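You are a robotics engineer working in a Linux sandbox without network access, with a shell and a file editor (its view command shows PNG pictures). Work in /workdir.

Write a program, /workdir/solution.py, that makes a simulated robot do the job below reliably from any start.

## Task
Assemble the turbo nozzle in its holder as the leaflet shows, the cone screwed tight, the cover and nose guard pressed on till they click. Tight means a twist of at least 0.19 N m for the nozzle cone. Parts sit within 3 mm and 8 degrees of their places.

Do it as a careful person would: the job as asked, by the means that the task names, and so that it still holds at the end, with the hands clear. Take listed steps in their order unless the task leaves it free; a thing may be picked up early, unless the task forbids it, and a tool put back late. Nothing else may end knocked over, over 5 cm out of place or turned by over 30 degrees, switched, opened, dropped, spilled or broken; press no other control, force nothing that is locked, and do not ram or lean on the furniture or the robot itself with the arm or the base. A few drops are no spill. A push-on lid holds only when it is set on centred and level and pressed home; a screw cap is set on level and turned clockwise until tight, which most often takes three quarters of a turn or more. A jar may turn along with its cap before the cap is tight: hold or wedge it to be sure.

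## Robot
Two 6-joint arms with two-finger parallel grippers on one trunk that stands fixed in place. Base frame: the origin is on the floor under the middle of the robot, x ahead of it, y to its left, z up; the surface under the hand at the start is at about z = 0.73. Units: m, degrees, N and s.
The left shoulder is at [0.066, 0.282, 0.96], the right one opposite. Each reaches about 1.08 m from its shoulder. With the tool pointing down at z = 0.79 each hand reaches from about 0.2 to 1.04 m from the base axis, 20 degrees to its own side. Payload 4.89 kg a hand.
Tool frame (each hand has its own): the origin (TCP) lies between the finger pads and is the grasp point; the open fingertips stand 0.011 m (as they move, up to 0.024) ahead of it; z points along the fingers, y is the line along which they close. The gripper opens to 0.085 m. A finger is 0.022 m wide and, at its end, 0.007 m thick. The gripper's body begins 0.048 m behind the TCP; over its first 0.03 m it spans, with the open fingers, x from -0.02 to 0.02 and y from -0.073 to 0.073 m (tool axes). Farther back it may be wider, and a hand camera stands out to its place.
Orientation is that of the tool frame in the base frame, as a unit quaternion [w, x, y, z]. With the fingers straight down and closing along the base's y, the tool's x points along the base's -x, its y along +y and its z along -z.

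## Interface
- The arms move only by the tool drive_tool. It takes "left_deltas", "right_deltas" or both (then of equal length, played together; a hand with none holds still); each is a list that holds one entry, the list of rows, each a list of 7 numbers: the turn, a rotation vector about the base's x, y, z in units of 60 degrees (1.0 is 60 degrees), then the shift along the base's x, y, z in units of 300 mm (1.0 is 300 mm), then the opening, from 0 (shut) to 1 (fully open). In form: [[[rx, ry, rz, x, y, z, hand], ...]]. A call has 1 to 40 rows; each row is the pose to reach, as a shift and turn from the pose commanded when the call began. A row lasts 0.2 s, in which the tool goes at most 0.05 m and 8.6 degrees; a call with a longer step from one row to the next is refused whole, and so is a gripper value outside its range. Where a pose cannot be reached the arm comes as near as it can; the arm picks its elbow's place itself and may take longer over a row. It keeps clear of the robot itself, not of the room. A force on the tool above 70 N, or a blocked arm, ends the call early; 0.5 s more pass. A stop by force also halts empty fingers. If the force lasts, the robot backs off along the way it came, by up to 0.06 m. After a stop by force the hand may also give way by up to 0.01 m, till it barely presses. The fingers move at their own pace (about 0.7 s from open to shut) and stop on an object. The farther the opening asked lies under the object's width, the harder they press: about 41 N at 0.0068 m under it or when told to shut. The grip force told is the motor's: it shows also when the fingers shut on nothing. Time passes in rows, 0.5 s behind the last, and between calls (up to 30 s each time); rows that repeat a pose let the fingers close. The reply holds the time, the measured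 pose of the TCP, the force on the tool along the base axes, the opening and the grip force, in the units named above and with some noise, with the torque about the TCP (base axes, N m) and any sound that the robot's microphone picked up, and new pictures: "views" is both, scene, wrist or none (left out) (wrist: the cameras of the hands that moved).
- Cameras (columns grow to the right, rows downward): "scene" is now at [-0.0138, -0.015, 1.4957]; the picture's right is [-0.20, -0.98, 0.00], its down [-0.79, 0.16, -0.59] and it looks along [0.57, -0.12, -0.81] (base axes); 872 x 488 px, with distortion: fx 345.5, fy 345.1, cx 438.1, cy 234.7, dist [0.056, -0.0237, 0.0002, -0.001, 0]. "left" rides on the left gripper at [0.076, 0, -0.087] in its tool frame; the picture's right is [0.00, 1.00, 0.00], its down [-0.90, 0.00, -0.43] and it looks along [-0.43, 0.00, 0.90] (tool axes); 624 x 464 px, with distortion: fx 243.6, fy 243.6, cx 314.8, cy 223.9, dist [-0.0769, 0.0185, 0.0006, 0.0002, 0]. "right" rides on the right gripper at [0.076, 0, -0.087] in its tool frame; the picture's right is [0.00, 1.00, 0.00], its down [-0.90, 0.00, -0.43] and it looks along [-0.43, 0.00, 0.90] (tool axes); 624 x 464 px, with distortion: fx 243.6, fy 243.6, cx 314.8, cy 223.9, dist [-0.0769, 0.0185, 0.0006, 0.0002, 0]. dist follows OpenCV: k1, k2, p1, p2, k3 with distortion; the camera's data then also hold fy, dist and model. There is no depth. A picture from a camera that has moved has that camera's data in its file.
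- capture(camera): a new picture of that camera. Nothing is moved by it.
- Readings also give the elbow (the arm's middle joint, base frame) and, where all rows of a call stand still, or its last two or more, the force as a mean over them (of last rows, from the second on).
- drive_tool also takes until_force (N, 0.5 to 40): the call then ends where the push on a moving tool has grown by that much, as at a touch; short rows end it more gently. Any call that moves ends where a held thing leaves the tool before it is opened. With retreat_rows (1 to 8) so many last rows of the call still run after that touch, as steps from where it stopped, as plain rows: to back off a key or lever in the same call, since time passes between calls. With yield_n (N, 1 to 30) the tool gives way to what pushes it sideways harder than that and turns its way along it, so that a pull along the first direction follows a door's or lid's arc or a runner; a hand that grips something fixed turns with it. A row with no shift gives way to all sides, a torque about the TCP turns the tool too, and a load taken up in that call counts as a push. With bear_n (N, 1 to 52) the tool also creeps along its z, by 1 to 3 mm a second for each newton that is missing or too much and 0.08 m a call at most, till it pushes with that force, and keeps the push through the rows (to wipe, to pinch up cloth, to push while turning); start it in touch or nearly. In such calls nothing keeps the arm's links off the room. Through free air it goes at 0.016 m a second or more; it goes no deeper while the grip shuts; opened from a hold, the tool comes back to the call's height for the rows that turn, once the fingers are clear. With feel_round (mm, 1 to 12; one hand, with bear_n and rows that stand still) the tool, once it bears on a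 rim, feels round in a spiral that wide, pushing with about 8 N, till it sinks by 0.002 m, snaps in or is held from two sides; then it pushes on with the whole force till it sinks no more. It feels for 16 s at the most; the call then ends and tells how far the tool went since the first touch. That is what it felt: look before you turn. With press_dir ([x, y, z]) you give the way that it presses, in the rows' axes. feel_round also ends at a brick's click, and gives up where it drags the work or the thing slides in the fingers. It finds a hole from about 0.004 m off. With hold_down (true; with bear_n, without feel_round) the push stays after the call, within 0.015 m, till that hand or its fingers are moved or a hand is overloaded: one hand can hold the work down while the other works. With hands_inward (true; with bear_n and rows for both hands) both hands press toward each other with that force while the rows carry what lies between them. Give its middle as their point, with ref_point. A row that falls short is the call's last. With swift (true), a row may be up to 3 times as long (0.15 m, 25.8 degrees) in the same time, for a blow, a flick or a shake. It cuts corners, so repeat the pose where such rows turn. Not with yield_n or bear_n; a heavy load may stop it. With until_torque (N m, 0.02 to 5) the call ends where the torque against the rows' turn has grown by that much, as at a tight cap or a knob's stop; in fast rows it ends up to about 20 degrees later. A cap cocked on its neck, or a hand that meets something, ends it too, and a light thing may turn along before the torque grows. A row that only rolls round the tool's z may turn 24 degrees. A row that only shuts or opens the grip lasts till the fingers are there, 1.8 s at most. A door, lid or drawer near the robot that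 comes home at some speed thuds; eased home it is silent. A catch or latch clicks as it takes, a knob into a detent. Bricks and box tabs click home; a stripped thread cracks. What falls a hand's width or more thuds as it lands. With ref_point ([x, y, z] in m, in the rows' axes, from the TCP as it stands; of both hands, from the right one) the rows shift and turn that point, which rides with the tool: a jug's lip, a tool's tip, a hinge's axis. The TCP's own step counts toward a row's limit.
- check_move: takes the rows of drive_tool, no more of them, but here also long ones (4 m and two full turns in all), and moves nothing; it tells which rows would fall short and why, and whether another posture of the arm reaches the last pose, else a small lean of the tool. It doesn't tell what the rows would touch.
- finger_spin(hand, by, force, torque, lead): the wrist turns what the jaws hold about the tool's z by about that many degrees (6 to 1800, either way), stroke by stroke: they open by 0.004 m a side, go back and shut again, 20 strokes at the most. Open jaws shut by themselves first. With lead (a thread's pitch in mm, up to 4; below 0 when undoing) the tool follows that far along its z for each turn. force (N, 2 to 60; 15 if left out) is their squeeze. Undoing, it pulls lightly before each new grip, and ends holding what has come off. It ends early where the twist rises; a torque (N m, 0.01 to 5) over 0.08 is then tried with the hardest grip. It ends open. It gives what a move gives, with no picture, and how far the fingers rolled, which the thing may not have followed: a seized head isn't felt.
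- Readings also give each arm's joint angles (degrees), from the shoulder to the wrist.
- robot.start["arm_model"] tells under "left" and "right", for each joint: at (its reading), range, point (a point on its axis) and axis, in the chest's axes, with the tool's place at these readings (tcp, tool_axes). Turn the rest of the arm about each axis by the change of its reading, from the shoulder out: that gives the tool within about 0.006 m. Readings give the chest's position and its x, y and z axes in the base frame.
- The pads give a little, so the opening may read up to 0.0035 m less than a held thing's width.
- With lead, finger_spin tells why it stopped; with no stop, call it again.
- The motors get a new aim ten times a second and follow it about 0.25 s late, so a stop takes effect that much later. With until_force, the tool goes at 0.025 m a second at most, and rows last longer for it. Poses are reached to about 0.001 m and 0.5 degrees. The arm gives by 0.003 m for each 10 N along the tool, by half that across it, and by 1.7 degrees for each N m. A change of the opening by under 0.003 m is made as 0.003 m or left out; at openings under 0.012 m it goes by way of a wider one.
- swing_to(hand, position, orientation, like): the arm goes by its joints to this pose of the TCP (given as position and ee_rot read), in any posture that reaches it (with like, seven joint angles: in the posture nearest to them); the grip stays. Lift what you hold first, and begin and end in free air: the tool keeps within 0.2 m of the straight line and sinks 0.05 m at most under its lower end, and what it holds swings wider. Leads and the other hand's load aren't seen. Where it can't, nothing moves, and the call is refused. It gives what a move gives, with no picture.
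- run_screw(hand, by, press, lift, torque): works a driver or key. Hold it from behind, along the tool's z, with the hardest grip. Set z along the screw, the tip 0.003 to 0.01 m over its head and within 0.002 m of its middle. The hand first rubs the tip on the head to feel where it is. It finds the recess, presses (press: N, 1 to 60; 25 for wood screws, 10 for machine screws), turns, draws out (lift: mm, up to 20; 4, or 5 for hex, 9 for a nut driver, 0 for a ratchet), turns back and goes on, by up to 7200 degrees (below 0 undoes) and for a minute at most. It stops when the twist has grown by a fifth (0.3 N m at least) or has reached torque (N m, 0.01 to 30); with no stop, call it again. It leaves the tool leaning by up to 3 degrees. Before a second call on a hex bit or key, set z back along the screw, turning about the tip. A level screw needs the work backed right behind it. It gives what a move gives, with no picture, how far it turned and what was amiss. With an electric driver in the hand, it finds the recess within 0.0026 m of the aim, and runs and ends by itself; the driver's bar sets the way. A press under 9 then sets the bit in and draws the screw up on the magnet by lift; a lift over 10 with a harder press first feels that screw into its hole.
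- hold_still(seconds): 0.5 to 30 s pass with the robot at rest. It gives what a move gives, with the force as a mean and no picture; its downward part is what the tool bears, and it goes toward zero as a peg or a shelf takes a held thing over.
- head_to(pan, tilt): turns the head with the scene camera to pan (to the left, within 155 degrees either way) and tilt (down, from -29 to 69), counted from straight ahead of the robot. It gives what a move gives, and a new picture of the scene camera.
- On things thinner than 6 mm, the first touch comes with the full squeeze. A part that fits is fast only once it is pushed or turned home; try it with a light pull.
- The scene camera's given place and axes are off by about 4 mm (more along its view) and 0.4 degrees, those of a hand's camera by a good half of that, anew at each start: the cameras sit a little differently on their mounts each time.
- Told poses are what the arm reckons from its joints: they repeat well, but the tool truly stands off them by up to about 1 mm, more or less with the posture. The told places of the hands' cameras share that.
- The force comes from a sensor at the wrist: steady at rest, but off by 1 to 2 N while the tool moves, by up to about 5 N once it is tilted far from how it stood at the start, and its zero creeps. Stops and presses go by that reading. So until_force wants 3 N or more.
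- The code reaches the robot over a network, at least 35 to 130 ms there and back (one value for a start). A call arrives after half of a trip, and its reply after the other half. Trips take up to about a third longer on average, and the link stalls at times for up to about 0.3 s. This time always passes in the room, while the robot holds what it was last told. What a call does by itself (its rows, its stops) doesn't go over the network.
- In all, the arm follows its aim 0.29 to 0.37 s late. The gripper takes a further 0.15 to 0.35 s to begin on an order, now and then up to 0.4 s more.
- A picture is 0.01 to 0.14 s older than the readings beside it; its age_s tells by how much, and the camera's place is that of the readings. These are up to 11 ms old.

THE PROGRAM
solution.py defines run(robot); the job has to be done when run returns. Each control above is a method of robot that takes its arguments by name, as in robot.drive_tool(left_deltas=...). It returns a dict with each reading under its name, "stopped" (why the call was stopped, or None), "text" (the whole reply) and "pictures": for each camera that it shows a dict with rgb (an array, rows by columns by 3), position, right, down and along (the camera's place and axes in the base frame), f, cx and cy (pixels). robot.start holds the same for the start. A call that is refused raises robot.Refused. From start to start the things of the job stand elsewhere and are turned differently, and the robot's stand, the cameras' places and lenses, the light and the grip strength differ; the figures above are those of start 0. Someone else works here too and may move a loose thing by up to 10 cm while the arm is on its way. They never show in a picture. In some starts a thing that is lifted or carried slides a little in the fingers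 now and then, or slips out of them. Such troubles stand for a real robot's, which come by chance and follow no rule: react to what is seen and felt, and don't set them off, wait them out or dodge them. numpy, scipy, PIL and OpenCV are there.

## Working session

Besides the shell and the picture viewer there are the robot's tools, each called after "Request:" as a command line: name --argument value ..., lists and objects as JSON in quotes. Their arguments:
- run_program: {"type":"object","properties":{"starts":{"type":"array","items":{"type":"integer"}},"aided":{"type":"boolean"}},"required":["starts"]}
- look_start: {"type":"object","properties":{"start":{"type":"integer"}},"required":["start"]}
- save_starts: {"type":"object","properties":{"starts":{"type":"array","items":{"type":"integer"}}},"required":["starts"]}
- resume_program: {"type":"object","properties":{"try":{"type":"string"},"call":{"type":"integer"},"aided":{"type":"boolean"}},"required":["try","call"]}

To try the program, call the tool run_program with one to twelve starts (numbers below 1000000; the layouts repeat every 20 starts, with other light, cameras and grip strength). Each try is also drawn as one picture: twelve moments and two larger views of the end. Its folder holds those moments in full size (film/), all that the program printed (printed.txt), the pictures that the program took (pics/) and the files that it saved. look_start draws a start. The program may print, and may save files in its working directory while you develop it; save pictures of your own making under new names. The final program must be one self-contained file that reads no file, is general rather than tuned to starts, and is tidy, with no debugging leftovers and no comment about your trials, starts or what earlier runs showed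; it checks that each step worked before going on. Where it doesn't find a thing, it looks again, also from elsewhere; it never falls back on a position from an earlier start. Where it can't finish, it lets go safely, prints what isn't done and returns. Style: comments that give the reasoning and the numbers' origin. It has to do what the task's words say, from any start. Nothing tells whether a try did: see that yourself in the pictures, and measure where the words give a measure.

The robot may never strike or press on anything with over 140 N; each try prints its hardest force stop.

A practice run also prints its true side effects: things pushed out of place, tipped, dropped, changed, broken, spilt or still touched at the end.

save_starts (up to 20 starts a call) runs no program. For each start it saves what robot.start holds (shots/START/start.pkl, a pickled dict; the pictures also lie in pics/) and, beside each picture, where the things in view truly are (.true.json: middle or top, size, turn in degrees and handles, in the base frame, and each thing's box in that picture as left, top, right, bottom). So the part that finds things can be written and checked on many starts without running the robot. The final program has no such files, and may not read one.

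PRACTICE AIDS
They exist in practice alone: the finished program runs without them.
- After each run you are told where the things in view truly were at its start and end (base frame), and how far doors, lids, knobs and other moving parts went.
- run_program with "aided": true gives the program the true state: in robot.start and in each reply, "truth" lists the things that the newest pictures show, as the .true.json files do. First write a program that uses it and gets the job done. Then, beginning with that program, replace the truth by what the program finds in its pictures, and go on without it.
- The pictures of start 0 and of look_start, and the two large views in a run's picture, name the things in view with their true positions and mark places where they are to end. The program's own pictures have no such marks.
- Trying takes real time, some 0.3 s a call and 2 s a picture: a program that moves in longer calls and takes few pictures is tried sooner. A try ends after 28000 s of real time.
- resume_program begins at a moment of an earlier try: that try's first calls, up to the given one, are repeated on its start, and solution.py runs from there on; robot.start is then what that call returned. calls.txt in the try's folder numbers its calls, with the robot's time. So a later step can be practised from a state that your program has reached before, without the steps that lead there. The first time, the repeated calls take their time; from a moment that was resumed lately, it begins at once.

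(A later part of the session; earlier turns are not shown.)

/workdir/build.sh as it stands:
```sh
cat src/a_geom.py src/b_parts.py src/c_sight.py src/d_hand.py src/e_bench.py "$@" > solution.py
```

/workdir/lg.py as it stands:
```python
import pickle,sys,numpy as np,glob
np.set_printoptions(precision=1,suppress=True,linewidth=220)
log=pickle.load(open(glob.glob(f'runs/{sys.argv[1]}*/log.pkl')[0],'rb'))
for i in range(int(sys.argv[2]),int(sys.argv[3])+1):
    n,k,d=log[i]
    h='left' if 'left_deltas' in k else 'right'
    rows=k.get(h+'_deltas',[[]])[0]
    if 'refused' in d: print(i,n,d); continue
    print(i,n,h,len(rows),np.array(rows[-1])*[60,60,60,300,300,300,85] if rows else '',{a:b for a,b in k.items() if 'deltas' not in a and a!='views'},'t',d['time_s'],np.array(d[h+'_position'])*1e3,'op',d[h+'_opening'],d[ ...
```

Request:
run_program --starts '[120,121,122,123,124,125,126,127,128,129]'

```text
start 120: the program ran to its end; ended at 730 s after 249 calls; force stops 0; side effects: none; picture: runs/044_start120/film.png
truly, at the start (base frame, m): gauze filter middle [0.414, -0.038, 0.742], turned -161.0 degrees; swirl insert middle [0.383, -0.12, 0.741], turned 163.0 degrees; rotor middle [0.672, 0.041, 0.748], turned -49.0 degrees; ceramic seat middle [0.731, -0.209, 0.734], turned 115.0 degrees; nozzle cone middle [0.526, -0.151, 0.749], turned -177.0 degrees; nozzle cover middle [0.634, -0.228, 0.752], turned 144.0 degrees; nose guard middle [0.403, 0.029, 0.736], turned -118.0 degrees; yellow tray middle [0.605, 0.26, 0.741], turned -90.0 degrees; nozzle inlet body middle [0.605, -0.07, 0.751], turned -90.0 degrees
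truly, at the end (base frame, m): rotor middle [0.605, -0.07, 0.799], turned -51.0 degrees; ceramic seat middle [0.605, -0.07, 0.815], turned 113.0 degrees; nozzle cone middle [0.605, -0.07, 0.793], turned -113.0 degrees; nozzle cover middle [0.605, -0.07, 0.804], turned -89.0 degrees; nose guard middle [0.605, -0.07, 0.836], turned -118.0 degrees; new piston middle [0.545, 0.535, 0.752], turned -90.0 degrees; rusty piston middle [0.705, 0.605, 0.752], turned -90.0 degrees
The nozzle is assembled.

start 121: the program ran to its end; ended at 747 s after 256 calls; force stops 0; side effects: none; picture: runs/044_start121/film.png
truly, at the start (base frame, m): gauze filter middle [0.585, 0.086, 0.742], turned -64.0 degrees; swirl insert middle [0.753, 0.158, 0.741], turned 135.0 degrees; rotor middle [0.603, -0.105, 0.748], turned 156.0 degrees; ceramic seat middle [0.594, -0.182, 0.734], turned -34.0 degrees; nozzle cone middle [0.658, 0.115, 0.749], turned 49.0 degrees; nozzle cover middle [0.663, -0.243, 0.752], turned 179.0 degrees; nose guard middle [0.528, -0.176, 0.736], turned 102.0 degrees; yellow tray middle [0.655, 0.31, 0.741], turned -90.0 degrees; nozzle inlet body middle [0.655, -0.02, 0.751], turned -90.0 degrees; light switch rocker middle [1.034, 0.25, 1.193], turned to 7.0 degrees (shut -7.0, open 7.0); leaflet middle [0.929, 0.47, 0.863], turned -90.0 degrees; leaflet middle [0.929, -0.02, 0.863], turned -90.0 degrees
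truly, at the end (base frame, m): swirl insert middle [0.655, -0.02, 0.775], turned 132.0 degrees; rotor middle [0.655, -0.02, 0.799], turned 154.0 degrees; ceramic seat middle [0.655, -0.02, 0.815], turned -37.0 degrees; nozzle cone middle [0.655, -0.02, 0.793], turned -101.0 degrees; nozzle cover middle [0.655, -0.02, 0.804], turned 91.0 degrees; nose guard middle [0.655, -0.02, 0.836], turned 102.0 degrees; new piston middle [0.595, 0.585, 0.752], turned -90.0 degrees
truly, parts that move: light switch rocker turns from -7 (shut) to 7 (open) degrees: 7 at the start, 7 to 7 on the way, 7 at the end
The nozzle is assembled.

start 122: the program ran to its end; ended at 689 s after 247 calls; force stops 0; side effects: none; picture: runs/044_start122/film.png
truly, at the start (base frame, m): gauze filter middle [0.571, -0.115, 0.742], turned 155.0 degrees; swirl insert middle [0.552, 0.055, 0.741], turned 172.0 degrees; rotor middle [0.776, -0.078, 0.748], turned -66.0 degrees; ceramic seat middle [0.652, 0.083, 0.734], turned 21.0 degrees; nozzle cone middle [0.697, 0.199, 0.749], turned -54.0 degrees; nozzle cover middle [0.751, 0.041, 0.752], turned 122.0 degrees; nose guard middle [0.559, -0.164, 0.736], turned -130.0 degrees; yellow tray middle [0.655, 0.31, 0.741], turned -90.0 degrees; nozzle inlet body middle [0.655, -0.02, 0.751], turned -90.0 degrees; leaflet middle [0.909, -0.03, 0.863], turned -90.0 degrees
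truly, at the end (base frame, m): nozzle cone middle [0.655, -0.02, 0.793], turned -33.0 degrees; nozzle cover middle [0.655, -0.02, 0.804], turned -117.0 degrees; nose guard middle [0.655, -0.02, 0.836], turned -129.0 degrees; new piston middle [0.595, 0.585, 0.752], turned -90.0 degrees
The nozzle is assembled.

start 123: the program ran to its end; ended at 871 s after 287 calls; force stops 0; side effects: none; picture: runs/044_start123/film.png
truly, at the start (base frame, m): gauze filter middle [0.516, -0.2, 0.742], turned 157.0 degrees; swirl insert middle [0.643, -0.058, 0.741], turned 97.0 degrees; rotor middle [0.633, -0.142, 0.748], turned 40.0 degrees; ceramic seat middle [0.688, 0.014, 0.734], turned -58.0 degrees; nozzle cone middle [0.561, -0.128, 0.749], turned 33.0 degrees; nozzle cover middle [0.599, -0.245, 0.752], turned 87.0 degrees; nose guard middle [0.788, -0.029, 0.736], turned 72.0 degrees; yellow tray middle [0.705, 0.21, 0.741], turned -90.0 degrees; nozzle inlet body middle [0.705, -0.12, 0.751], turned -90.0 degrees; new piston middle [0.645, 0.485, 0.752], turned -90.0 degrees
truly, at the end (base frame, m): swirl insert middle [0.705, -0.12, 0.775], turned 98.0 degrees; rotor middle [0.705, -0.12, 0.799], turned 37.0 degrees; ceramic seat middle [0.705, -0.12, 0.815], turned -61.0 degrees; nozzle cone middle [0.705, -0.12, 0.793], turned 35.0 degrees; nozzle cover middle [0.705, -0.12, 0.804], turned 158.0 degrees; nose guard middle [0.705, -0.12, 0.836], turned 72.0 degrees; new piston middle [0.645, 0.485, 0.752], turned -90.0 degrees
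nozzle cone: it slipped out of the fingers; trying again.
nozzle cone: it slipped out of the fingers; trying again.
The nozzle is assembled.

start 124: the program ran to its end; ended at 801 s after 264 calls; force stops 0; side effects: none; picture: runs/044_start124/film.png
truly, at the start (base frame, m): gauze filter middle [0.564, 0.078, 0.742], turned 29.0 degrees; swirl insert middle [0.65, -0.055, 0.741], turned 82.0 degrees; rotor middle [0.655, 0.135, 0.748], turned -106.0 degrees; ceramic seat middle [0.607, 0.127, 0.734], turned 169.0 degrees; nozzle cone middle [0.806, 0.11, 0.749], turned -114.0 degrees; nozzle cover middle [0.665, -0.176, 0.752], turned 127.0 degrees; nose guard middle [0.749, -0.06, 0.736], turned 172.0 degrees; nozzle inlet body middle [0.705, 0.03, 0.751], turned -90.0 degrees; leaflet middle [0.97, 0.06, 0.863], turned -89.0 degrees; yellow tray middle [0.705, 0.36, 0.741], turned -90.0 degrees
truly, at the end (base frame, m): swirl insert middle [0.705, 0.03, 0.775], turned 93.0 degrees; rotor middle [0.705, 0.03, 0.799], turned -109.0 degrees; ceramic seat middle [0.705, 0.03, 0.815], turned 166.0 degrees; nozzle cone middle [0.705, 0.03, 0.793], turned 104.0 degrees; nozzle cover middle [0.705, 0.03, 0.804], turned 92.0 degrees; nose guard middle [0.705, 0.03, 0.836], turned 172.0 degrees; new piston middle [0.645, 0.635, 0.752], turned -90.0 degrees
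truly, parts that move: light switch rocker turns from -7 (shut) to 7 (open) degrees: 7 at the start, 7 to 7 on the way, 7 at the end
nozzle cone: it slipped out of the fingers; trying again.
The nozzle is assembled.

start 125: the program ran to its end; ended at 1483 s after 391 calls; force stops 0; side effects: tn cover on the floor; picture: runs/044_start125/film.png
truly, at the start (base frame, m): gauze filter middle [0.655, -0.058, 0.742], turned 125.0 degrees; swirl insert middle [0.858, 0.141, 0.741], turned 38.0 degrees; rotor middle [0.587, 0.002, 0.748], turned 7.0 degrees; ceramic seat middle [0.794, 0.12, 0.734], turned -178.0 degrees; nozzle cone middle [0.83, -0.142, 0.749], turned -110.0 degrees; nozzle cover middle [0.821, -0.283, 0.752], turned -76.0 degrees; nose guard middle [0.624, -0.134, 0.736], turned 69.0 degrees; yellow tray middle [0.755, 0.26, 0.741], turned -90.0 degrees; nozzle inlet body middle [0.755, -0.07, 0.751], turned -90.0 degrees
truly, at the end (base frame, m): swirl insert middle [0.755, -0.07, 0.775], turned 35.0 degrees; rotor middle [0.755, -0.07, 0.799], turned 5.0 degrees; ceramic seat middle [0.755, -0.07, 0.815], turned 179.0 degrees; nozzle cone middle [0.755, -0.07, 0.793], turned -109.0 degrees; nozzle cover middle [0.927, -1.396, 0.021], turned 80.0 degrees; nose guard middle [0.624, -0.134, 0.736], turned 69.0 degrees; new piston middle [0.695, 0.535, 0.752], turned -90.0 degrees
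nozzle cover: it slipped out of the fingers; trying again.
nozzle cover: it slipped out of the fingers; trying again.
nozzle cover: it is nowhere to be seen; trying again.
nozzle cover: it is nowhere to be seen; trying again.
nozzle cover: it is nowhere to be seen; trying again.
nozzle cover: it is nowhere to be seen; trying again.
nozzle cover: it is nowhere to be seen; trying again.
Stopped: nozzle cover: it is nowhere to be seen.
Not fitted: nozzle cover, nose guard.

start 126: the program ran to its end; ended at 751 s after 257 calls; force stops 0; side effects: none; picture: runs/044_start126/film.png
truly, at the start (base frame, m): gauze filter middle [0.691, 0.112, 0.742], turned -71.0 degrees; swirl insert middle [0.666, -0.065, 0.741], turned 57.0 degrees; rotor middle [0.505, -0.305, 0.748], turned 64.0 degrees; ceramic seat middle [0.364, -0.099, 0.734], turned -67.0 degrees; nozzle cone middle [0.428, 0.065, 0.749], turned -122.0 degrees; nozzle cover middle [0.616, -0.27, 0.752], turned -48.0 degrees; nose guard middle [0.506, -0.149, 0.736], turned 31.0 degrees; yellow tray middle [0.605, 0.21, 0.741], turned -90.0 degrees; light switch rocker middle [0.984, 0.15, 1.193], turned to 7.0 degrees (shut -7.0, open 7.0); leaflet middle [0.879, 0.37, 0.863], turned -90.0 degrees; new piston middle [0.545, 0.485, 0.752], turned -90.0 degrees; leaflet middle [0.879, -0.12, 0.863], turned -90.0 degrees; nozzle inlet body middle [0.605, -0.12, 0.751], turned -90.0 degrees
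truly, at the end (base frame, m): swirl insert middle [0.605, -0.12, 0.775], turned 54.0 degrees; rotor middle [0.606, -0.12, 0.799], turned 62.0 degrees; nozzle cone middle [0.605, -0.12, 0.793], turned -146.0 degrees; nozzle cover middle [0.605, -0.12, 0.804], turned 119.0 degrees; nose guard middle [0.605, -0.12, 0.836], turned 21.0 degrees; new piston middle [0.545, 0.485, 0.752], turned -90.0 degrees; rusty piston middle [0.705, 0.555, 0.752], turned -90.0 degrees
truly, parts that move: light switch rocker turns from -7 (shut) to 7 (open) degrees: 7 at the start, 7 to 7 on the way, 7 at the end
nose guard: the fingers did not get hold of it; trying again.
The nozzle is assembled.

start 127: the program ran to its end; ended at 829 s after 270 calls; force stops 0; side effects: none; picture: runs/044_start127/film.png
truly, at the start (base frame, m): gauze filter middle [0.637, 0.067, 0.742], turned 172.0 degrees; swirl insert middle [0.841, 0.019, 0.741], turned -86.0 degrees; rotor middle [0.756, 0.208, 0.748], turned 153.0 degrees; ceramic seat middle [0.675, -0.005, 0.734], turned -41.0 degrees; nozzle cone middle [0.724, -0.141, 0.749], turned -28.0 degrees; nozzle cover middle [0.793, 0.085, 0.752], turned -37.0 degrees; nose guard middle [0.857, -0.034, 0.736], turned 80.0 degrees; yellow tray middle [0.755, 0.31, 0.741], turned -90.0 degrees; nozzle inlet body middle [0.755, -0.02, 0.751], turned -90.0 degrees; new piston middle [0.695, 0.585, 0.752], turned -90.0 degrees; leaflet middle [1.029, 0.47, 0.863], turned -90.0 degrees
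truly, at the end (base frame, m): nozzle cone middle [0.755, -0.02, 0.793], turned -55.0 degrees; nozzle cover middle [0.755, -0.02, 0.804], turned -128.0 degrees; nose guard middle [0.755, -0.02, 0.836], turned 76.0 degrees; new piston middle [0.695, 0.585, 0.752], turned -90.0 degrees
The nozzle is assembled.

start 128: the program ran to its end; ended at 782 s after 257 calls; force stops 0; side effects: none; picture: runs/044_start128/film.png
truly, at the start (base frame, m): gauze filter middle [0.749, 0.066, 0.742], turned 138.0 degrees; swirl insert middle [0.833, -0.079, 0.741], turned 154.0 degrees; rotor middle [0.803, 0.146, 0.748], turned 110.0 degrees; ceramic seat middle [0.707, -0.187, 0.734], turned -5.0 degrees; nozzle cone middle [0.658, -0.143, 0.749], turned -95.0 degrees; nozzle cover middle [0.506, -0.017, 0.752], turned 78.0 degrees; nose guard middle [0.597, -0.002, 0.736], turned -89.0 degrees; leaflet middle [0.911, -0.239, 0.863], turned -136.0 degrees; nozzle inlet body middle [0.732, -0.053, 0.751], turned -135.0 degrees
truly, at the end (base frame, m): swirl insert middle [0.732, -0.053, 0.775], turned 152.0 degrees; rotor middle [0.732, -0.053, 0.799], turned 107.0 degrees; ceramic seat middle [0.732, -0.053, 0.815], turned -8.0 degrees; nozzle cone middle [0.732, -0.053, 0.793], turned -64.0 degrees; nozzle cover middle [0.732, -0.053, 0.804], turned 124.0 degrees; nose guard middle [0.732, -0.053, 0.836], turned -88.0 degrees
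The nozzle is assembled.

start 129: the program ran to its end; ended at 748 s after 260 calls; force stops 0; side effects: none; picture: runs/044_start129/film.png
truly, at the start (base frame, m): gauze filter middle [0.803, 0.131, 0.742], turned -116.0 degrees; swirl insert middle [0.722, -0.065, 0.741], turned 35.0 degrees; rotor middle [0.631, -0.073, 0.748], turned -65.0 degrees; ceramic seat middle [0.577, -0.076, 0.734], turned -14.0 degrees; nozzle cone middle [0.887, 0.072, 0.749], turned 131.0 degrees; nozzle cover middle [0.714, -0.151, 0.752], turned -40.0 degrees; nose guard middle [0.654, -0.028, 0.736], turned -136.0 degrees
truly, at the end (base frame, m): nozzle cone middle [0.803, 0.018, 0.793], turned -9.0 degrees; nozzle cover middle [0.803, 0.018, 0.804], turned 83.0 degrees; nose guard middle [0.803, 0.018, 0.836], turned -136.0 degrees
The nozzle is assembled.
```

View /workdir/runs/044_start125/film.png

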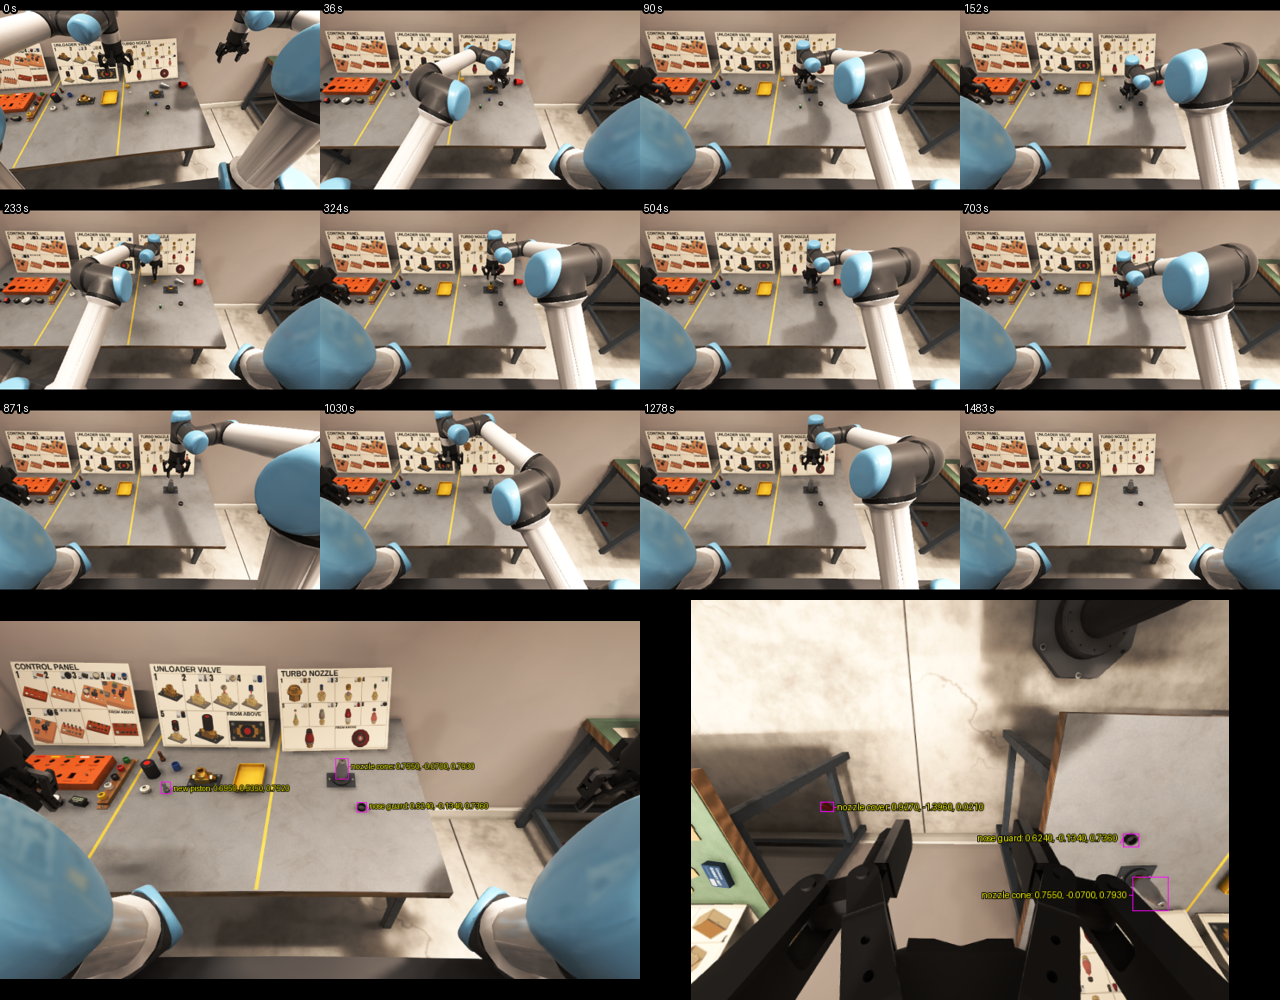

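```bash
cd /workdir && ls runs/044_start125; sed -n 175,235p runs/044_start125/calls.txt | cut -c1-200; cat devlog2.py
```

```text
calls.txt
film
film.png
pics
printed.txt
solution.py
175 592.5 s drive_tool
176 593.8 s drive_tool
177 600.7 s drive_tool
178 601.6 s drive_tool
179 603.0 s drive_tool
180 611.7 s drive_tool
181 614.2 s drive_tool
182 616.2 s drive_tool
183 625.0 s drive_tool
184 629.8 s drive_tool
185 631.1 s drive_tool
186 632.4 s drive_tool
187 634.0 s drive_tool
188 635.3 s drive_tool
189 636.4 s drive_tool
190 639.1 s drive_tool
191 644.1 s drive_tool
192 651.1 s drive_tool
193 653.8 s drive_tool
194 655.2 s drive_tool
195 656.9 s drive_tool
196 660.2 s drive_tool
197 667.7 s drive_tool
198 669.8 s drive_tool
199 672.5 s drive_tool
200 673.7 s drive_tool
201 675.2 s drive_tool
202 676.2 s drive_tool
203 677.8 s drive_tool
204 682.8 s drive_tool
205 688.5 s drive_tool
206 691.4 s drive_tool
207 695.0 s drive_tool
208 696.3 s drive_tool
209 697.8 s drive_tool
210 699.7 s drive_tool
211 702.2 s drive_tool
212 703.1 s drive_tool
213 706.5 s drive_tool
214 708.2 s drive_tool
215 710.9 s drive_tool
216 712.0 s drive_tool
217 713.5 s drive_tool
218 714.9 s drive_tool
219 718.2 s drive_tool
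220 719.7 s drive_tool
221 724.7 s drive_tool
222 727.2 s drive_tool
223 729.3 s drive_tool
224 730.6 s drive_tool
225 732.0 s drive_tool
226 735.8 s drive_tool
227 738.3 s drive_tool
228 740.9 s hold_still
229 742.2 s drive_tool
230 743.5 s drive_tool
231 748.4 s drive_tool
232 753.4 s drive_tool
233 761.8 s drive_tool
234 764.3 s drive_tool
235 769.3 s drive_tool
# ---- development harness ----
import pickle as _pk
_NOTES=[]; _R=[None]
np.set_printoptions(precision=2,suppress=True,linewidth=250,legacy='1.25')
def note(*a): _NOTES.append('[%d] '%(len(_R[0].log)-1)+' '.join(('%.4g'%x if isinstance(x,(float,np.floating)) else str(x)) for x in a))
def truth(hand,part):
    if "truth" not in hand.reply: return ""
    t=[t for t in hand.reply.get('truth',[]) if t['name']==part.name]
    if not t: return ''
    s='T(%d %d %d t%d y%d)'%(*np.round(np.array(t[0]['centre'])*1e3),t[0]['tilt'],t[0]['yaw'])
    if hand.part is part:
        p=hand.stance().carries(hand.held); s+=' off%s dt%.0f'%((hand.axes.T@(np.array(t[0]['centre'])-part.middle(p))*1e3).round(),t[0]['tilt']-p.tilt)
    return s
class _Log:
    def __init__(s,r): s._r=r; s.start=r.start; s.Refused=r.Refused; s.log=[('start',{},r.start)]
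    def __getattr__(s,n):
        f=getattr(s._r,n)
        def g(**k):
            try: v=f(**k)
            except s.Refused as e:
                s.log.append((n,k,{'refused':str(e)})); note('REFUSED',e); raise
            s.log.append((n,k,v))
            h=[l for l in v['text'].split('\n') if 'heard' in l]
            if h and 'snap' not in h[0]: note('SOUND',h)
            return v
        return g
_run0=run
def run(robot):
    r=_R[0]=_Log(robot)
    try: _run0(r)
    except Exception:
        import traceback; e=traceback.format_exc(); note(e); print('CRASH',e.strip().split('\n')[-1])
    finally:
        _pk.dump(r.log,open('log.pkl','wb')); open('notes.txt','w').write('\n'.join(_NOTES)+'\n')
```

```bash
cd /workdir && cp solution.py final_v1.py && sh build.sh src/f_job.py devlog2.py; ls runs/044_start125/pics | grep png | tr '\n' ' '
```

```text
000_left.png 000_right.png 000_scene.png 006_scene.png 007_right.png 011_left.png 013_left.png 014_left.png 016_left.png 019_left.png 022_left.png 024_left.png 029_right.png 031_right.png 034_right.png 037_right.png 038_right.png 041_right.png 044_right.png 046_right.png 049_right.png 050_right.png 052_right.png 053_right.png 055_right.png 057_right.png 065_right.png 071_right.png 073_right.png 076_left.png 077_left.png 079_left.png 080_left.png 081_left.png 083_left.png 084_left.png 086_left.png 094_left.png 102_right.png 104_right.png 105_right.png 106_right.png 114_right.png 121_right.png 122_right.png 125_left.png 126_left.png 134_left.png 142_right.png 143_right.png 145_right.png 146_right.png 159_right.png 161_right.png 178_right.png 179_right.png 187_right.png 233_right.png 234_right.png 247_right.png 248_right.png 265_right.png 266_right.png 272_right.png 277_right.png 278_right.png 279_right.png 280_right.png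 281_right.png 282_right.png 283_right.png 285_right.png 302_right.png 303_right.png 309_right.png 313_right.png 314_right.png 315_right.png 316_right.png 318_right.png 319_right.png 320_right.png 321_right.png 322_right.png 324_right.png 325_right.png 327_right.png 328_right.png 329_right.png 330_right.png 332_right.png 336_right.png 337_right.png 338_right.png 340_right.png 341_right.png 342_right.png 343_right.png 344_right.png 345_right.png 347_right.png 348_right.png 349_right.png 351_right.png 352_right.png 353_right.png 355_right.png 359_right.png 360_right.png 361_right.png 362_right.png 363_right.png 365_right.png 366_right.png 367_right.png 368_right.png 370_right.png 371_right.png 372_right.png 373_right.png 374_right.png 375_right.png 378_right.png 382_right.png 383_right.png 384_right.png 385_right.png 386_right.png 387_right.png 388_right.png 389_right.png 391_right.png 393_right.png 394_right.png 395_right.png 396_right.png 397_right.png 398_right.png 400_right.png 404_right.png 405_right.png 407_right.png 408_right.png 409_right.png 410_right.png 411_right.png 412_right.png 413_right.png 415_right.png 416_right.png 417_right.png 418_right.png 419_right.png 421_right.png 423_right.png 427_right.png 428_right.png 429_right.png 430_right.png 431_right.png 432_right.png 433_right.png 434_right.png 435_right.png 438_right.png 439_right.png 440_right.png 441_right.png 442_right.png 443_right.png 445_right.png 
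```

Request:
run_program --starts '[125]' --aided true

```text
start 125: the program ran to its end; ended at 1089 s after 377 calls; force stops 0; side effects: none; picture: runs/045_start125/film.png
truly, at the start (base frame, m): gauze filter middle [0.655, -0.058, 0.742], turned 125.0 degrees; swirl insert middle [0.858, 0.141, 0.741], turned 38.0 degrees; rotor middle [0.587, 0.002, 0.748], turned 7.0 degrees; ceramic seat middle [0.794, 0.12, 0.734], turned -178.0 degrees; nozzle cone middle [0.83, -0.142, 0.749], turned -110.0 degrees; nozzle cover middle [0.821, -0.283, 0.752], turned -76.0 degrees; nose guard middle [0.624, -0.134, 0.736], turned 69.0 degrees; yellow tray middle [0.755, 0.26, 0.741], turned -90.0 degrees; nozzle inlet body middle [0.755, -0.07, 0.751], turned -90.0 degrees
truly, at the end (base frame, m): nozzle cone middle [0.755, -0.07, 0.793], turned -106.0 degrees; nozzle cover middle [0.755, -0.07, 0.804], turned 12.0 degrees; nose guard middle [0.755, -0.07, 0.836], turned 69.0 degrees; new piston middle [0.695, 0.535, 0.752], turned -90.0 degrees
truly, parts that move: light switch rocker turns from -7 (shut) to 7 (open) degrees: 7 at the start, 7 to 7 on the way, 7 at the end
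nozzle cover: it slipped out of the fingers; trying again.
nozzle cover: it slipped out of the fingers; trying again.
nozzle cover: it slipped out of the fingers; trying again.
The nozzle is assembled.
```

```bash
cd /workdir && grep -n "cover\|MISHAP\|turning\|touch\|SOUND" runs/045_start125/notes.txt | sed -n 1,200p | cut -c1-190 | tail -62
```

```text
5:[37] survey nozzle cover [(0.89, array([ 818., -282.]), 102)] T(821 -283 752 t102 y-76)
33:[109] turning None
35:[118] touch [652.29  -8.85 765.72] 60 0 -0.1225 [-0.6 -0.2 -1.2]
37:[122] turning (62, -40, 62)
39:[134] touch [643.47 -14.7  752.14] 90 62 -0.8428 [ 0.8  0.  -0.3]
57:[188] seen nozzle cover 0.85 [ 820.51 -283.72  752.58] tilt 102 -77 dz 0 T(821 -283 752 t102 y-76)
58:[188] turning None
59:[192] shut nozzle cover 0.0244 29.9 [-0.5  0.1  2.5]
60:[196] touch [643.47  -4.6  766.76] 90 0 -5.459 [-0.2  0.1  0.3]
61:[200] seen nozzle cover 0.86 [643.74 -23.18 752.05] tilt 102 -90 dz -0.5 T(643 -23 751 t102 y-56)
62:[200] turning (90, -40, 62)
63:[205] shut nozzle cover 0.0244 30.0 [-0.7 -0.7  2.9]
64:[212] touch [643.47 -15.06 751.83] 90 62 -0.5299 [0.1 0.4 0.9]
65:[217] seen nozzle cover 0.83 [643.32 -26.36 763.14] tilt 0 0 dz 0 T(643 -26 762 t0 y82)
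66:[221] shut nozzle cover 0.018 22.0 [-0.3  0.4  0.6]
67:[222] SOUND ['heard: thud']
68:[222] MISHAP nozzle cover: it slipped out of the fingers []
69:[227] sits nozzle cover 0 [-0.99  0.31 -3.28] T(674 128 751 t101 y-25)
70:[227] askew nozzle cover 0 [739.44 -88.79 801.69] 4 -3 T(674 128 751 t101 y-25)
71:[231] survey nozzle cover [(0.67, array([674., 127.]), 102)] T(674 128 751 t101 y-25)
73:[234] seen nozzle cover 0.9 [673.96 127.59 751.57] tilt 102 -111 dz -0.2 T(674 128 751 t101 y-25)
74:[234] turning (69, -40, 62)
75:[239] shut nozzle cover 0.0244 29.8 [ 1.  -1.2  3.1]
76:[243] MISHAP nozzle cover: it slipped out of the fingers []
77:[250] sits nozzle cover 0 [ 1.76  1.13 -1.98] T(621 61 751 t102 y112)
78:[250] askew nozzle cover 0 [738.29 -89.06 799.33] 1 -3 T(621 61 751 t102 y112)
79:[254] survey nozzle cover [(0.6, array([620.,  61.]), 102)] T(621 61 751 t102 y112)
81:[256] seen nozzle cover 0.92 [621.3   61.11 752.35] tilt 102 25 dz -0.2 T(621 61 751 t102 y112)
82:[256] turning None
83:[260] shut nozzle cover 0.0496 29.4 [-0.7  0.4  0.8]
84:[265] touch [633.64 -41.15 767.26] 60 0 -0.259 [-0.9  0.9  1.2]
85:[269] seen nozzle cover 0.9 [643.93 -24.55 752.7 ] tilt 102 60 dz 0.1 T(644 -24 751 t102 y148)
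86:[269] turning (-120, -40, 62)
87:[274] shut nozzle cover 0.0496 29.7 [0.9 1.  0.8]
88:[282] touch [643.47 -15.05 752.5 ] 90 62 -1.001 [-0.3  0.4  0.5]
89:[287] seen nozzle cover 0.82 [643.27 -24.3  763.23] tilt 0 0 dz 0.1 T(643 -24 762 t0 y10)
90:[291] shut nozzle cover 0.018 21.8 [-0.6  0.1  1.3]
91:[293] slid nozzle cover 1 0.38 0.37 0.018 T(755 -70 883 t0 y10) off[0. 0. 1.] dt0
99:[323] MISHAP nozzle cover: it slipped out of the fingers []
100:[328] sits nozzle cover 0.82 [-0.43  0.17  0.84] T(755 -70 805 t0 y12)
101:[332] shut nozzle cover 0.0196 26.6 [-0.6 -0.6  0.6]
```

```bash
cd /workdir && python3 lg.py 045_start125 219 224 | cut -c1-260; python3 lg.py 045_start125 237 244 | cut -c1-260; sed -n 91,115p runs/045_start125/notes.txt | cut -c1-150;  python3 lg.py 045_start125 291 324 | cut -c1-230
```

```text
219 drive_tool right 7 [  0.   0.   0.   0.   0. -20.  30.] {'until_force': 6} t 692.2 [643.  -26.1 813.3] op 0.0296 0.1 F [-0.6, 0.5, -0.2] Tz 0.01  
220 drive_tool right 3 [ 0.  0.  0.  0.  0.  0. 30.] {} t 693.5 [643.1 -26.1 813.4] op 0.0296 0.0 F [-0.4, 0.5, 0.1] Tz 0.01  
221 drive_tool right 1 [0. 0. 0. 0. 0. 0. 9.] {} t 694.9 [643.1 -26.1 813.4] op 0.018 22.0 F [-0.3, 0.4, 0.6] Tz 0.0  
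222 drive_tool right 13 [  0.   0.   0.   0.   0. 120.   9.] {} t 698.2 [642.8 -26.2 933. ] op 0.0096 0.0 F [-1.1, 0.4, -0.6] Tz -0.02 stopped in row 13 (right hand): the held thing left the tool; the commanded pose is now the measured one ['heard: thud']
223 hold_still right 0  {'seconds': 2} t 700.8 [642.8 -26.2 932.8] op 0.0096 0.1 F [-0.9, 0.5, -0.9] Tz -0.02  
224 drive_tool right 1 [ 0.  0.  0.  0.  0.  0. 30.] {} t 702.2 [642.8 -26.1 932.8] op 0.0304 0.0 F [-1.0, 0.5, -0.8] Tz -0.01  
237 drive_tool left 14 [  0.    0.    0.    0.    0.  -40.   61.2] {'until_force': 6} t 763.7 [677.6 135.8 762.6] op 0.0616 0.0 F [0.6, -0.9, 1.8] Tz 0.21  
238 drive_tool left 3 [ 0.   0.   0.   0.   0.   0.  61.2] {} t 765.0 [677.6 135.9 762.7] op 0.0616 0.0 F [0.6, -1.0, 1.8] Tz 0.22  
239 drive_tool left 1 [0. 0. 0. 0. 0. 0. 9.] {} t 766.5 [677.5 135.7 763.5] op 0.0244 29.8 F [1.0, -1.2, 3.1] Tz 0.2  
240 drive_tool left 5 [ 0.  0.  0.  0.  0. 40.  9.] {} t 768.3 [677.2 135.9 802.9] op 0.0244 30.2 F [0.6, -1.0, 1.3] Tz 0.19  
241 drive_tool left 9 [-37.5  14.    0.   -0.    0.1   0.    9. ] {} t 770.9 [676.8 136.2 802.8] op 0.0244 30.3 F [-0.4, -0.6, -1.5] Tz 0.02  
242 drive_tool left 17 [   0.     0.    -9.5  -29.2 -152.6    0.     9. ] {} t 775.0 [647.5 -16.5 803.4] op 0.0244 29.5 F [0.2, 0.1, -1.4] Tz 0.03  
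243 drive_tool left 13 [-53.7  31.   -0.    0.1   0.   -0.1   9. ] {} t 777.1 [648.5 -16.4 803. ] op 0.0096 0.0 F [-2.1, 1.0, -2.7] Tz 0.14 stopped in row 8 (left hand): the held thing left the tool; the commanded pose is now the measured one 
244 hold_still right 0  {'seconds': 2} t 779.8 [ 380.4 -550.1 1050. ] op 0.0604 0.0 F [-0.7, 1.0, -0.9] Tz 0.01  
[293] slid nozzle cover 1 0.38 0.37 0.018 T(755 -70 883 t0 y10) off[0. 0. 1.] dt0
[296] bears 4.3 [0. 0. 0.] [0.33 0.04] [-0.7  0.5  1.2]
[300] bears 4.3 [0.9 0.  0. ] [-0.67 -0.06] [-1.2  0.6  1.5]
[304] bears 4.1 [0.  0.9 0. ] [ 0.33 -0.46] [-0.7 -0.4  0.8]
[308] bears 4.4 [-0.9  0.   0. ] [ 0.23 -0.06] [-0.3  0.9  1.1]
[312] bears 4.3 [-0.  -0.9  0. ] [-0.07  0.24] [-0.2  0.9  1.2]
[316] bears 4.5 [1.8 0.  0. ] [-0.67 -0.06] [-1.5  0.3  1.5]
[320] bears 4.5 [1.27 1.27 0.  ] [-0.14 -0.53] [-0.9 -0.3  1.3]
[323] MISHAP nozzle cover: it slipped out of the fingers []
[328] sits nozzle cover 0.82 [-0.43  0.17  0.84] T(755 -70 805 t0 y12)
[332] shut nozzle cover 0.0196 26.6 [-0.6 -0.6  0.6]
[337]   top 0.2 0.0052 [-0.6  0.2  1. ] 
[338]   press 0.1 [-0.8  0.1  4.4] 
[339]   press 0.1 [-1.3  0.1  6.1] 
[340]   press -0 [-1.4 -0.4  7.9] 
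[341]   press -0.1 [-2.7 -0.8 11.8] 
[342]   press -0.1 [-1.4 -0.5 13.4] 
[343]   press -0.2 [-3.6 -1.2 17.4] 
[344]   press -0.2 [-2.4 -1.1 19.1] 
[345]   press -1.3 [-4.1 -1.4 21.7] heard: snap
[350] survey nose guard [(0.59, array([ 624., -133.]), 0), (0.28, array([ 774., -108.]), 90)] T(624 -134 736 t0 y69)
[352] seen nose guard 0.65 [ 624.63 -133.97  736.96] tilt 0 0 dz 0 T(624 -134 736 t0 y69)
[356] shut nose guard 0.0296 23.9 [-0.4  0.4  0.9]
[358] slid nose guard 0 0.45 0.45 0.0296 T(755 -70 867 t0 y69) off[-0.  0.  1.] dt0
[361] bears 1.1 [0. 0. 0.] [0.38 0.25] [-1.1 -0.1  1.2]
291 drive_tool right 1 [0. 0. 0. 0. 0. 0. 9.] {} t 925.3 [643.4 -24.5 812.8] op 0.018 21.8 F [-0.6, 0.1, 1.3] Tz 0.0  
292 drive_tool right 13 [  0.   0.   0.   0.   0. 120.   9.] {} t 929.0 [643.3 -24.5 932.4] op 0.018 22.1 F [-0.7, 0.1, -0.7] Tz 0.0  
293 drive_tool right 15 [ -0.    0.3   0.  112.  -45.9   0.7   9. ] {} t 932.7 [755.2 -70.5 933.6] op 0.018 22.0 F [-0.9, 0.8, -0.3] Tz 0.02  
294 drive_tool right 3 [0.  0.  0.  0.  0.1 0.  9. ] {} t 934.1 [755.2 -70.5 933.6] op 0.018 22.2 F [-1.0, 0.9, -0.1] Tz 0.01  
295 drive_tool right 28 [  0.    0.    0.    0.    0.  -81.7   9. ] {'until_force': 4} t 940.2 [755.6 -70.2 859.2] op 0.0192 24.3 F [-1.1, 0.6, 1.0] Tz 0.01 stopped in row 28 (right hand): the force on the tool changed by as much 
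296 drive_tool right 3 [ 0.  -0.  -0.  -0.3 -0.  -7.3  9. ] {'until_force': 4} t 941.4 [755.6 -70.2 859.2] op 0.0192 24.1 F [-0.7, 0.5, 1.2] Tz 0.01 stopped in row 3 (right hand): the force on the tool changed by as much as was as
297 drive_tool right 3 [0. 0. 0. 0. 0. 3. 9.] {} t 942.7 [755.5 -70.3 862.4] op 0.0192 24.1 F [-1.0, 0.2, -0.8] Tz -0.01  
298 drive_tool right 3 [ 0.  -0.  -0.   0.6 -0.   0.   9. ] {} t 944.0 [755.5 -70.3 862.3] op 0.0192 24.2 F [-0.7, 0.4, -1.2] Tz 0.0  
299 drive_tool right 4 [  0.    0.    0.    0.    0.  -10.3   9. ] {'until_force': 4} t 945.4 [755.5 -70.3 859.2] op 0.0192 24.2 F [-0.9, 0.7, 0.9] Tz 0.01 stopped in row 4 (right hand): the force on the tool changed by as much as
300 drive_tool right 3 [ 0.  -0.  -0.   0.7  0.1 -7.3  9. ] {'until_force': 4} t 946.5 [755.5 -70.3 859.2] op 0.0192 24.3 F [-1.2, 0.6, 1.5] Tz 0.02 stopped in row 3 (right hand): the force on the tool changed by as much as was as
301 drive_tool right 3 [0. 0. 0. 0. 0. 3. 9.] {} t 947.8 [755.7 -70.3 862.2] op 0.0192 24.7 F [-1.0, 0.5, 0.3] Tz 0.0  
302 drive_tool right 3 [ 0.  -0.  -0.  -0.2  1.   0.   9. ] {} t 949.3 [755.6 -69.8 862.1] op 0.0192 23.8 F [-0.8, -1.4, -0.1] Tz 0.02  
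303 drive_tool right 4 [  0.    0.    0.    0.    0.  -10.3   9. ] {'until_force': 4} t 950.6 [755.6 -69.9 859. ] op 0.0192 24.5 F [-1.0, 0.0, 0.6] Tz 0.01 stopped in row 3 (right hand): the force on the tool changed by as much as
304 drive_tool right 3 [ 0.  -0.1 -0.  -0.3  0.6 -7.1  9. ] {'until_force': 4} t 951.7 [755.6 -69.8 859. ] op 0.0192 24.5 F [-0.7, -0.4, 0.8] Tz 0.01 stopped in row 3 (right hand): the force on the tool changed by as much as was a
305 drive_tool right 3 [0. 0. 0. 0. 0. 3. 9.] {} t 953.0 [755.6 -69.8 862.1] op 0.0192 24.3 F [-0.9, 0.2, -0.4] Tz 0.0  
306 drive_tool right 3 [ 0.  -0.  -0.  -1.2 -0.4  0.   9. ] {} t 954.4 [754.9 -70.  862. ] op 0.0192 24.8 F [1.0, 0.6, -0.4] Tz 0.01  
307 drive_tool right 4 [  0.    0.    0.    0.    0.  -10.1   9. ] {'until_force': 4} t 955.7 [754.6 -70.3 859.3] op 0.0188 23.9 F [0.4, 0.4, 0.4] Tz 0.01 stopped in row 3 (right hand): the force on the tool changed by as much as 
308 drive_tool right 3 [ 0.  -0.1 -0.1 -0.2  0.1 -7.4  9. ] {'until_force': 4} t 956.9 [754.6 -70.3 859.3] op 0.0188 23.7 F [-0.3, 0.9, 1.1] Tz 0.01 stopped in row 3 (right hand): the force on the tool changed by as much as was as
309 drive_tool right 3 [0. 0. 0. 0. 0. 3. 9.] {} t 958.2 [753.9 -70.3 861.8] op 0.0192 24.1 F [0.0, 0.3, -0.3] Tz 0.0  
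310 drive_tool right 3 [ 0.  -0.1 -0.   0.7 -0.8  0.   9. ] {} t 959.5 [755.  -71.  861.7] op 0.0192 24.0 F [-0.9, 1.2, -0.7] Tz 0.01  
311 drive_tool right 4 [  0.    0.    0.    0.    0.  -10.4   9. ] {'until_force': 4} t 960.8 [755.2 -71.  859.2] op 0.0192 23.7 F [-0.1, 1.0, 1.1] Tz 0.0 stopped in row 3 (right hand): the force on the tool changed by as much as 
312 drive_tool right 3 [ 0.  -0.  -0.   0.1 -0.1 -7.3  9. ] {'until_force': 4} t 962.0 [755.2 -70.9 859.2] op 0.0188 24.1 F [-0.2, 0.9, 1.2] Tz 0.0 stopped in row 3 (right hand): the force on the tool changed by as much as was ask
313 drive_tool right 3 [0. 0. 0. 0. 0. 3. 9.] {} t 963.3 [755.1 -70.5 862.1] op 0.0188 23.3 F [-0.3, 0.2, -0.3] Tz 0.0  
314 drive_tool right 3 [ 0.  -0.  -0.   1.9  0.7  0.   9. ] {} t 964.7 [756.2 -70.8 862.1] op 0.0188 24.4 F [-2.1, 0.2, 0.3] Tz 0.01  
315 drive_tool right 4 [  0.    0.    0.    0.    0.  -10.3   9. ] {'until_force': 4} t 966.0 [756.6 -70.4 859.4] op 0.0188 24.1 F [-1.4, 0.0, 1.4] Tz 0.02 stopped in row 4 (right hand): the force on the tool changed by as much as
316 drive_tool right 3 [ 0.  -0.  -0.   0.5  0.2 -7.5  9. ] {'until_force': 4} t 967.2 [756.4 -70.3 859.4] op 0.0188 24.0 F [-1.5, 0.3, 1.5] Tz 0.01 stopped in row 3 (right hand): the force on the tool changed by as much as was as
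317 drive_tool right 3 [0. 0. 0. 0. 0. 3. 9.] {} t 968.5 [756.4 -70.4 862.4] op 0.0192 23.4 F [-1.1, 0.1, -0.6] Tz 0.0  
318 drive_tool right 3 [ 0.  -0.  -0.   0.1  1.3  0.   9. ] {} t 969.8 [756.1 -69.7 862.3] op 0.0192 24.1 F [-0.9, -0.7, -0.2] Tz 0.01  
319 drive_tool right 4 [  0.    0.    0.    0.    0.  -10.5   9. ] {'until_force': 4} t 971.1 [756.1 -69.4 859.4] op 0.0188 24.2 F [-0.6, -0.4, 1.3] Tz 0.01 stopped in row 3 (right hand): the force on the tool changed by as much a
320 drive_tool right 3 [-0.   0.  -0.1  0.4  0.4 -7.5  9. ] {'until_force': 4} t 972.3 [756.4 -69.5 859.4] op 0.0188 23.9 F [-0.9, -0.3, 1.3] Tz 0.01 stopped in row 3 (right hand): the force on the tool changed by as much as was a
321 drive_tool right 3 [0. 0. 0. 0. 0. 3. 9.] {} t 973.6 [756.2 -69.6 862.3] op 0.0188 23.3 F [-0.9, 0.0, -0.1] Tz 0.02  
322 drive_tool right 3 [ 0.  -0.1 -0.  -1.1  1.1  0.   9. ] {} t 975.0 [755.5 -68.1 862.9] op 0.018 21.3 F [-1.5, 0.8, 1.2] Tz 0.01  
323 drive_tool right 4 [  0.    0.    0.    0.    0.  -10.5   9. ] {'until_force': 4} t 976.2 [756.  -68.7 862.3] op 0.0096 0.3 F [-0.7, -0.6, 2.2] Tz 0.02 stopped in row 3 (right hand): the held thing left the tool; the commanded
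324 hold_still right 0  {'seconds': 2} t 978.9 [756.  -68.7 862.3] op 0.0096 0.7 F [-0.9, -0.6, 1.8] Tz 0.02  
```

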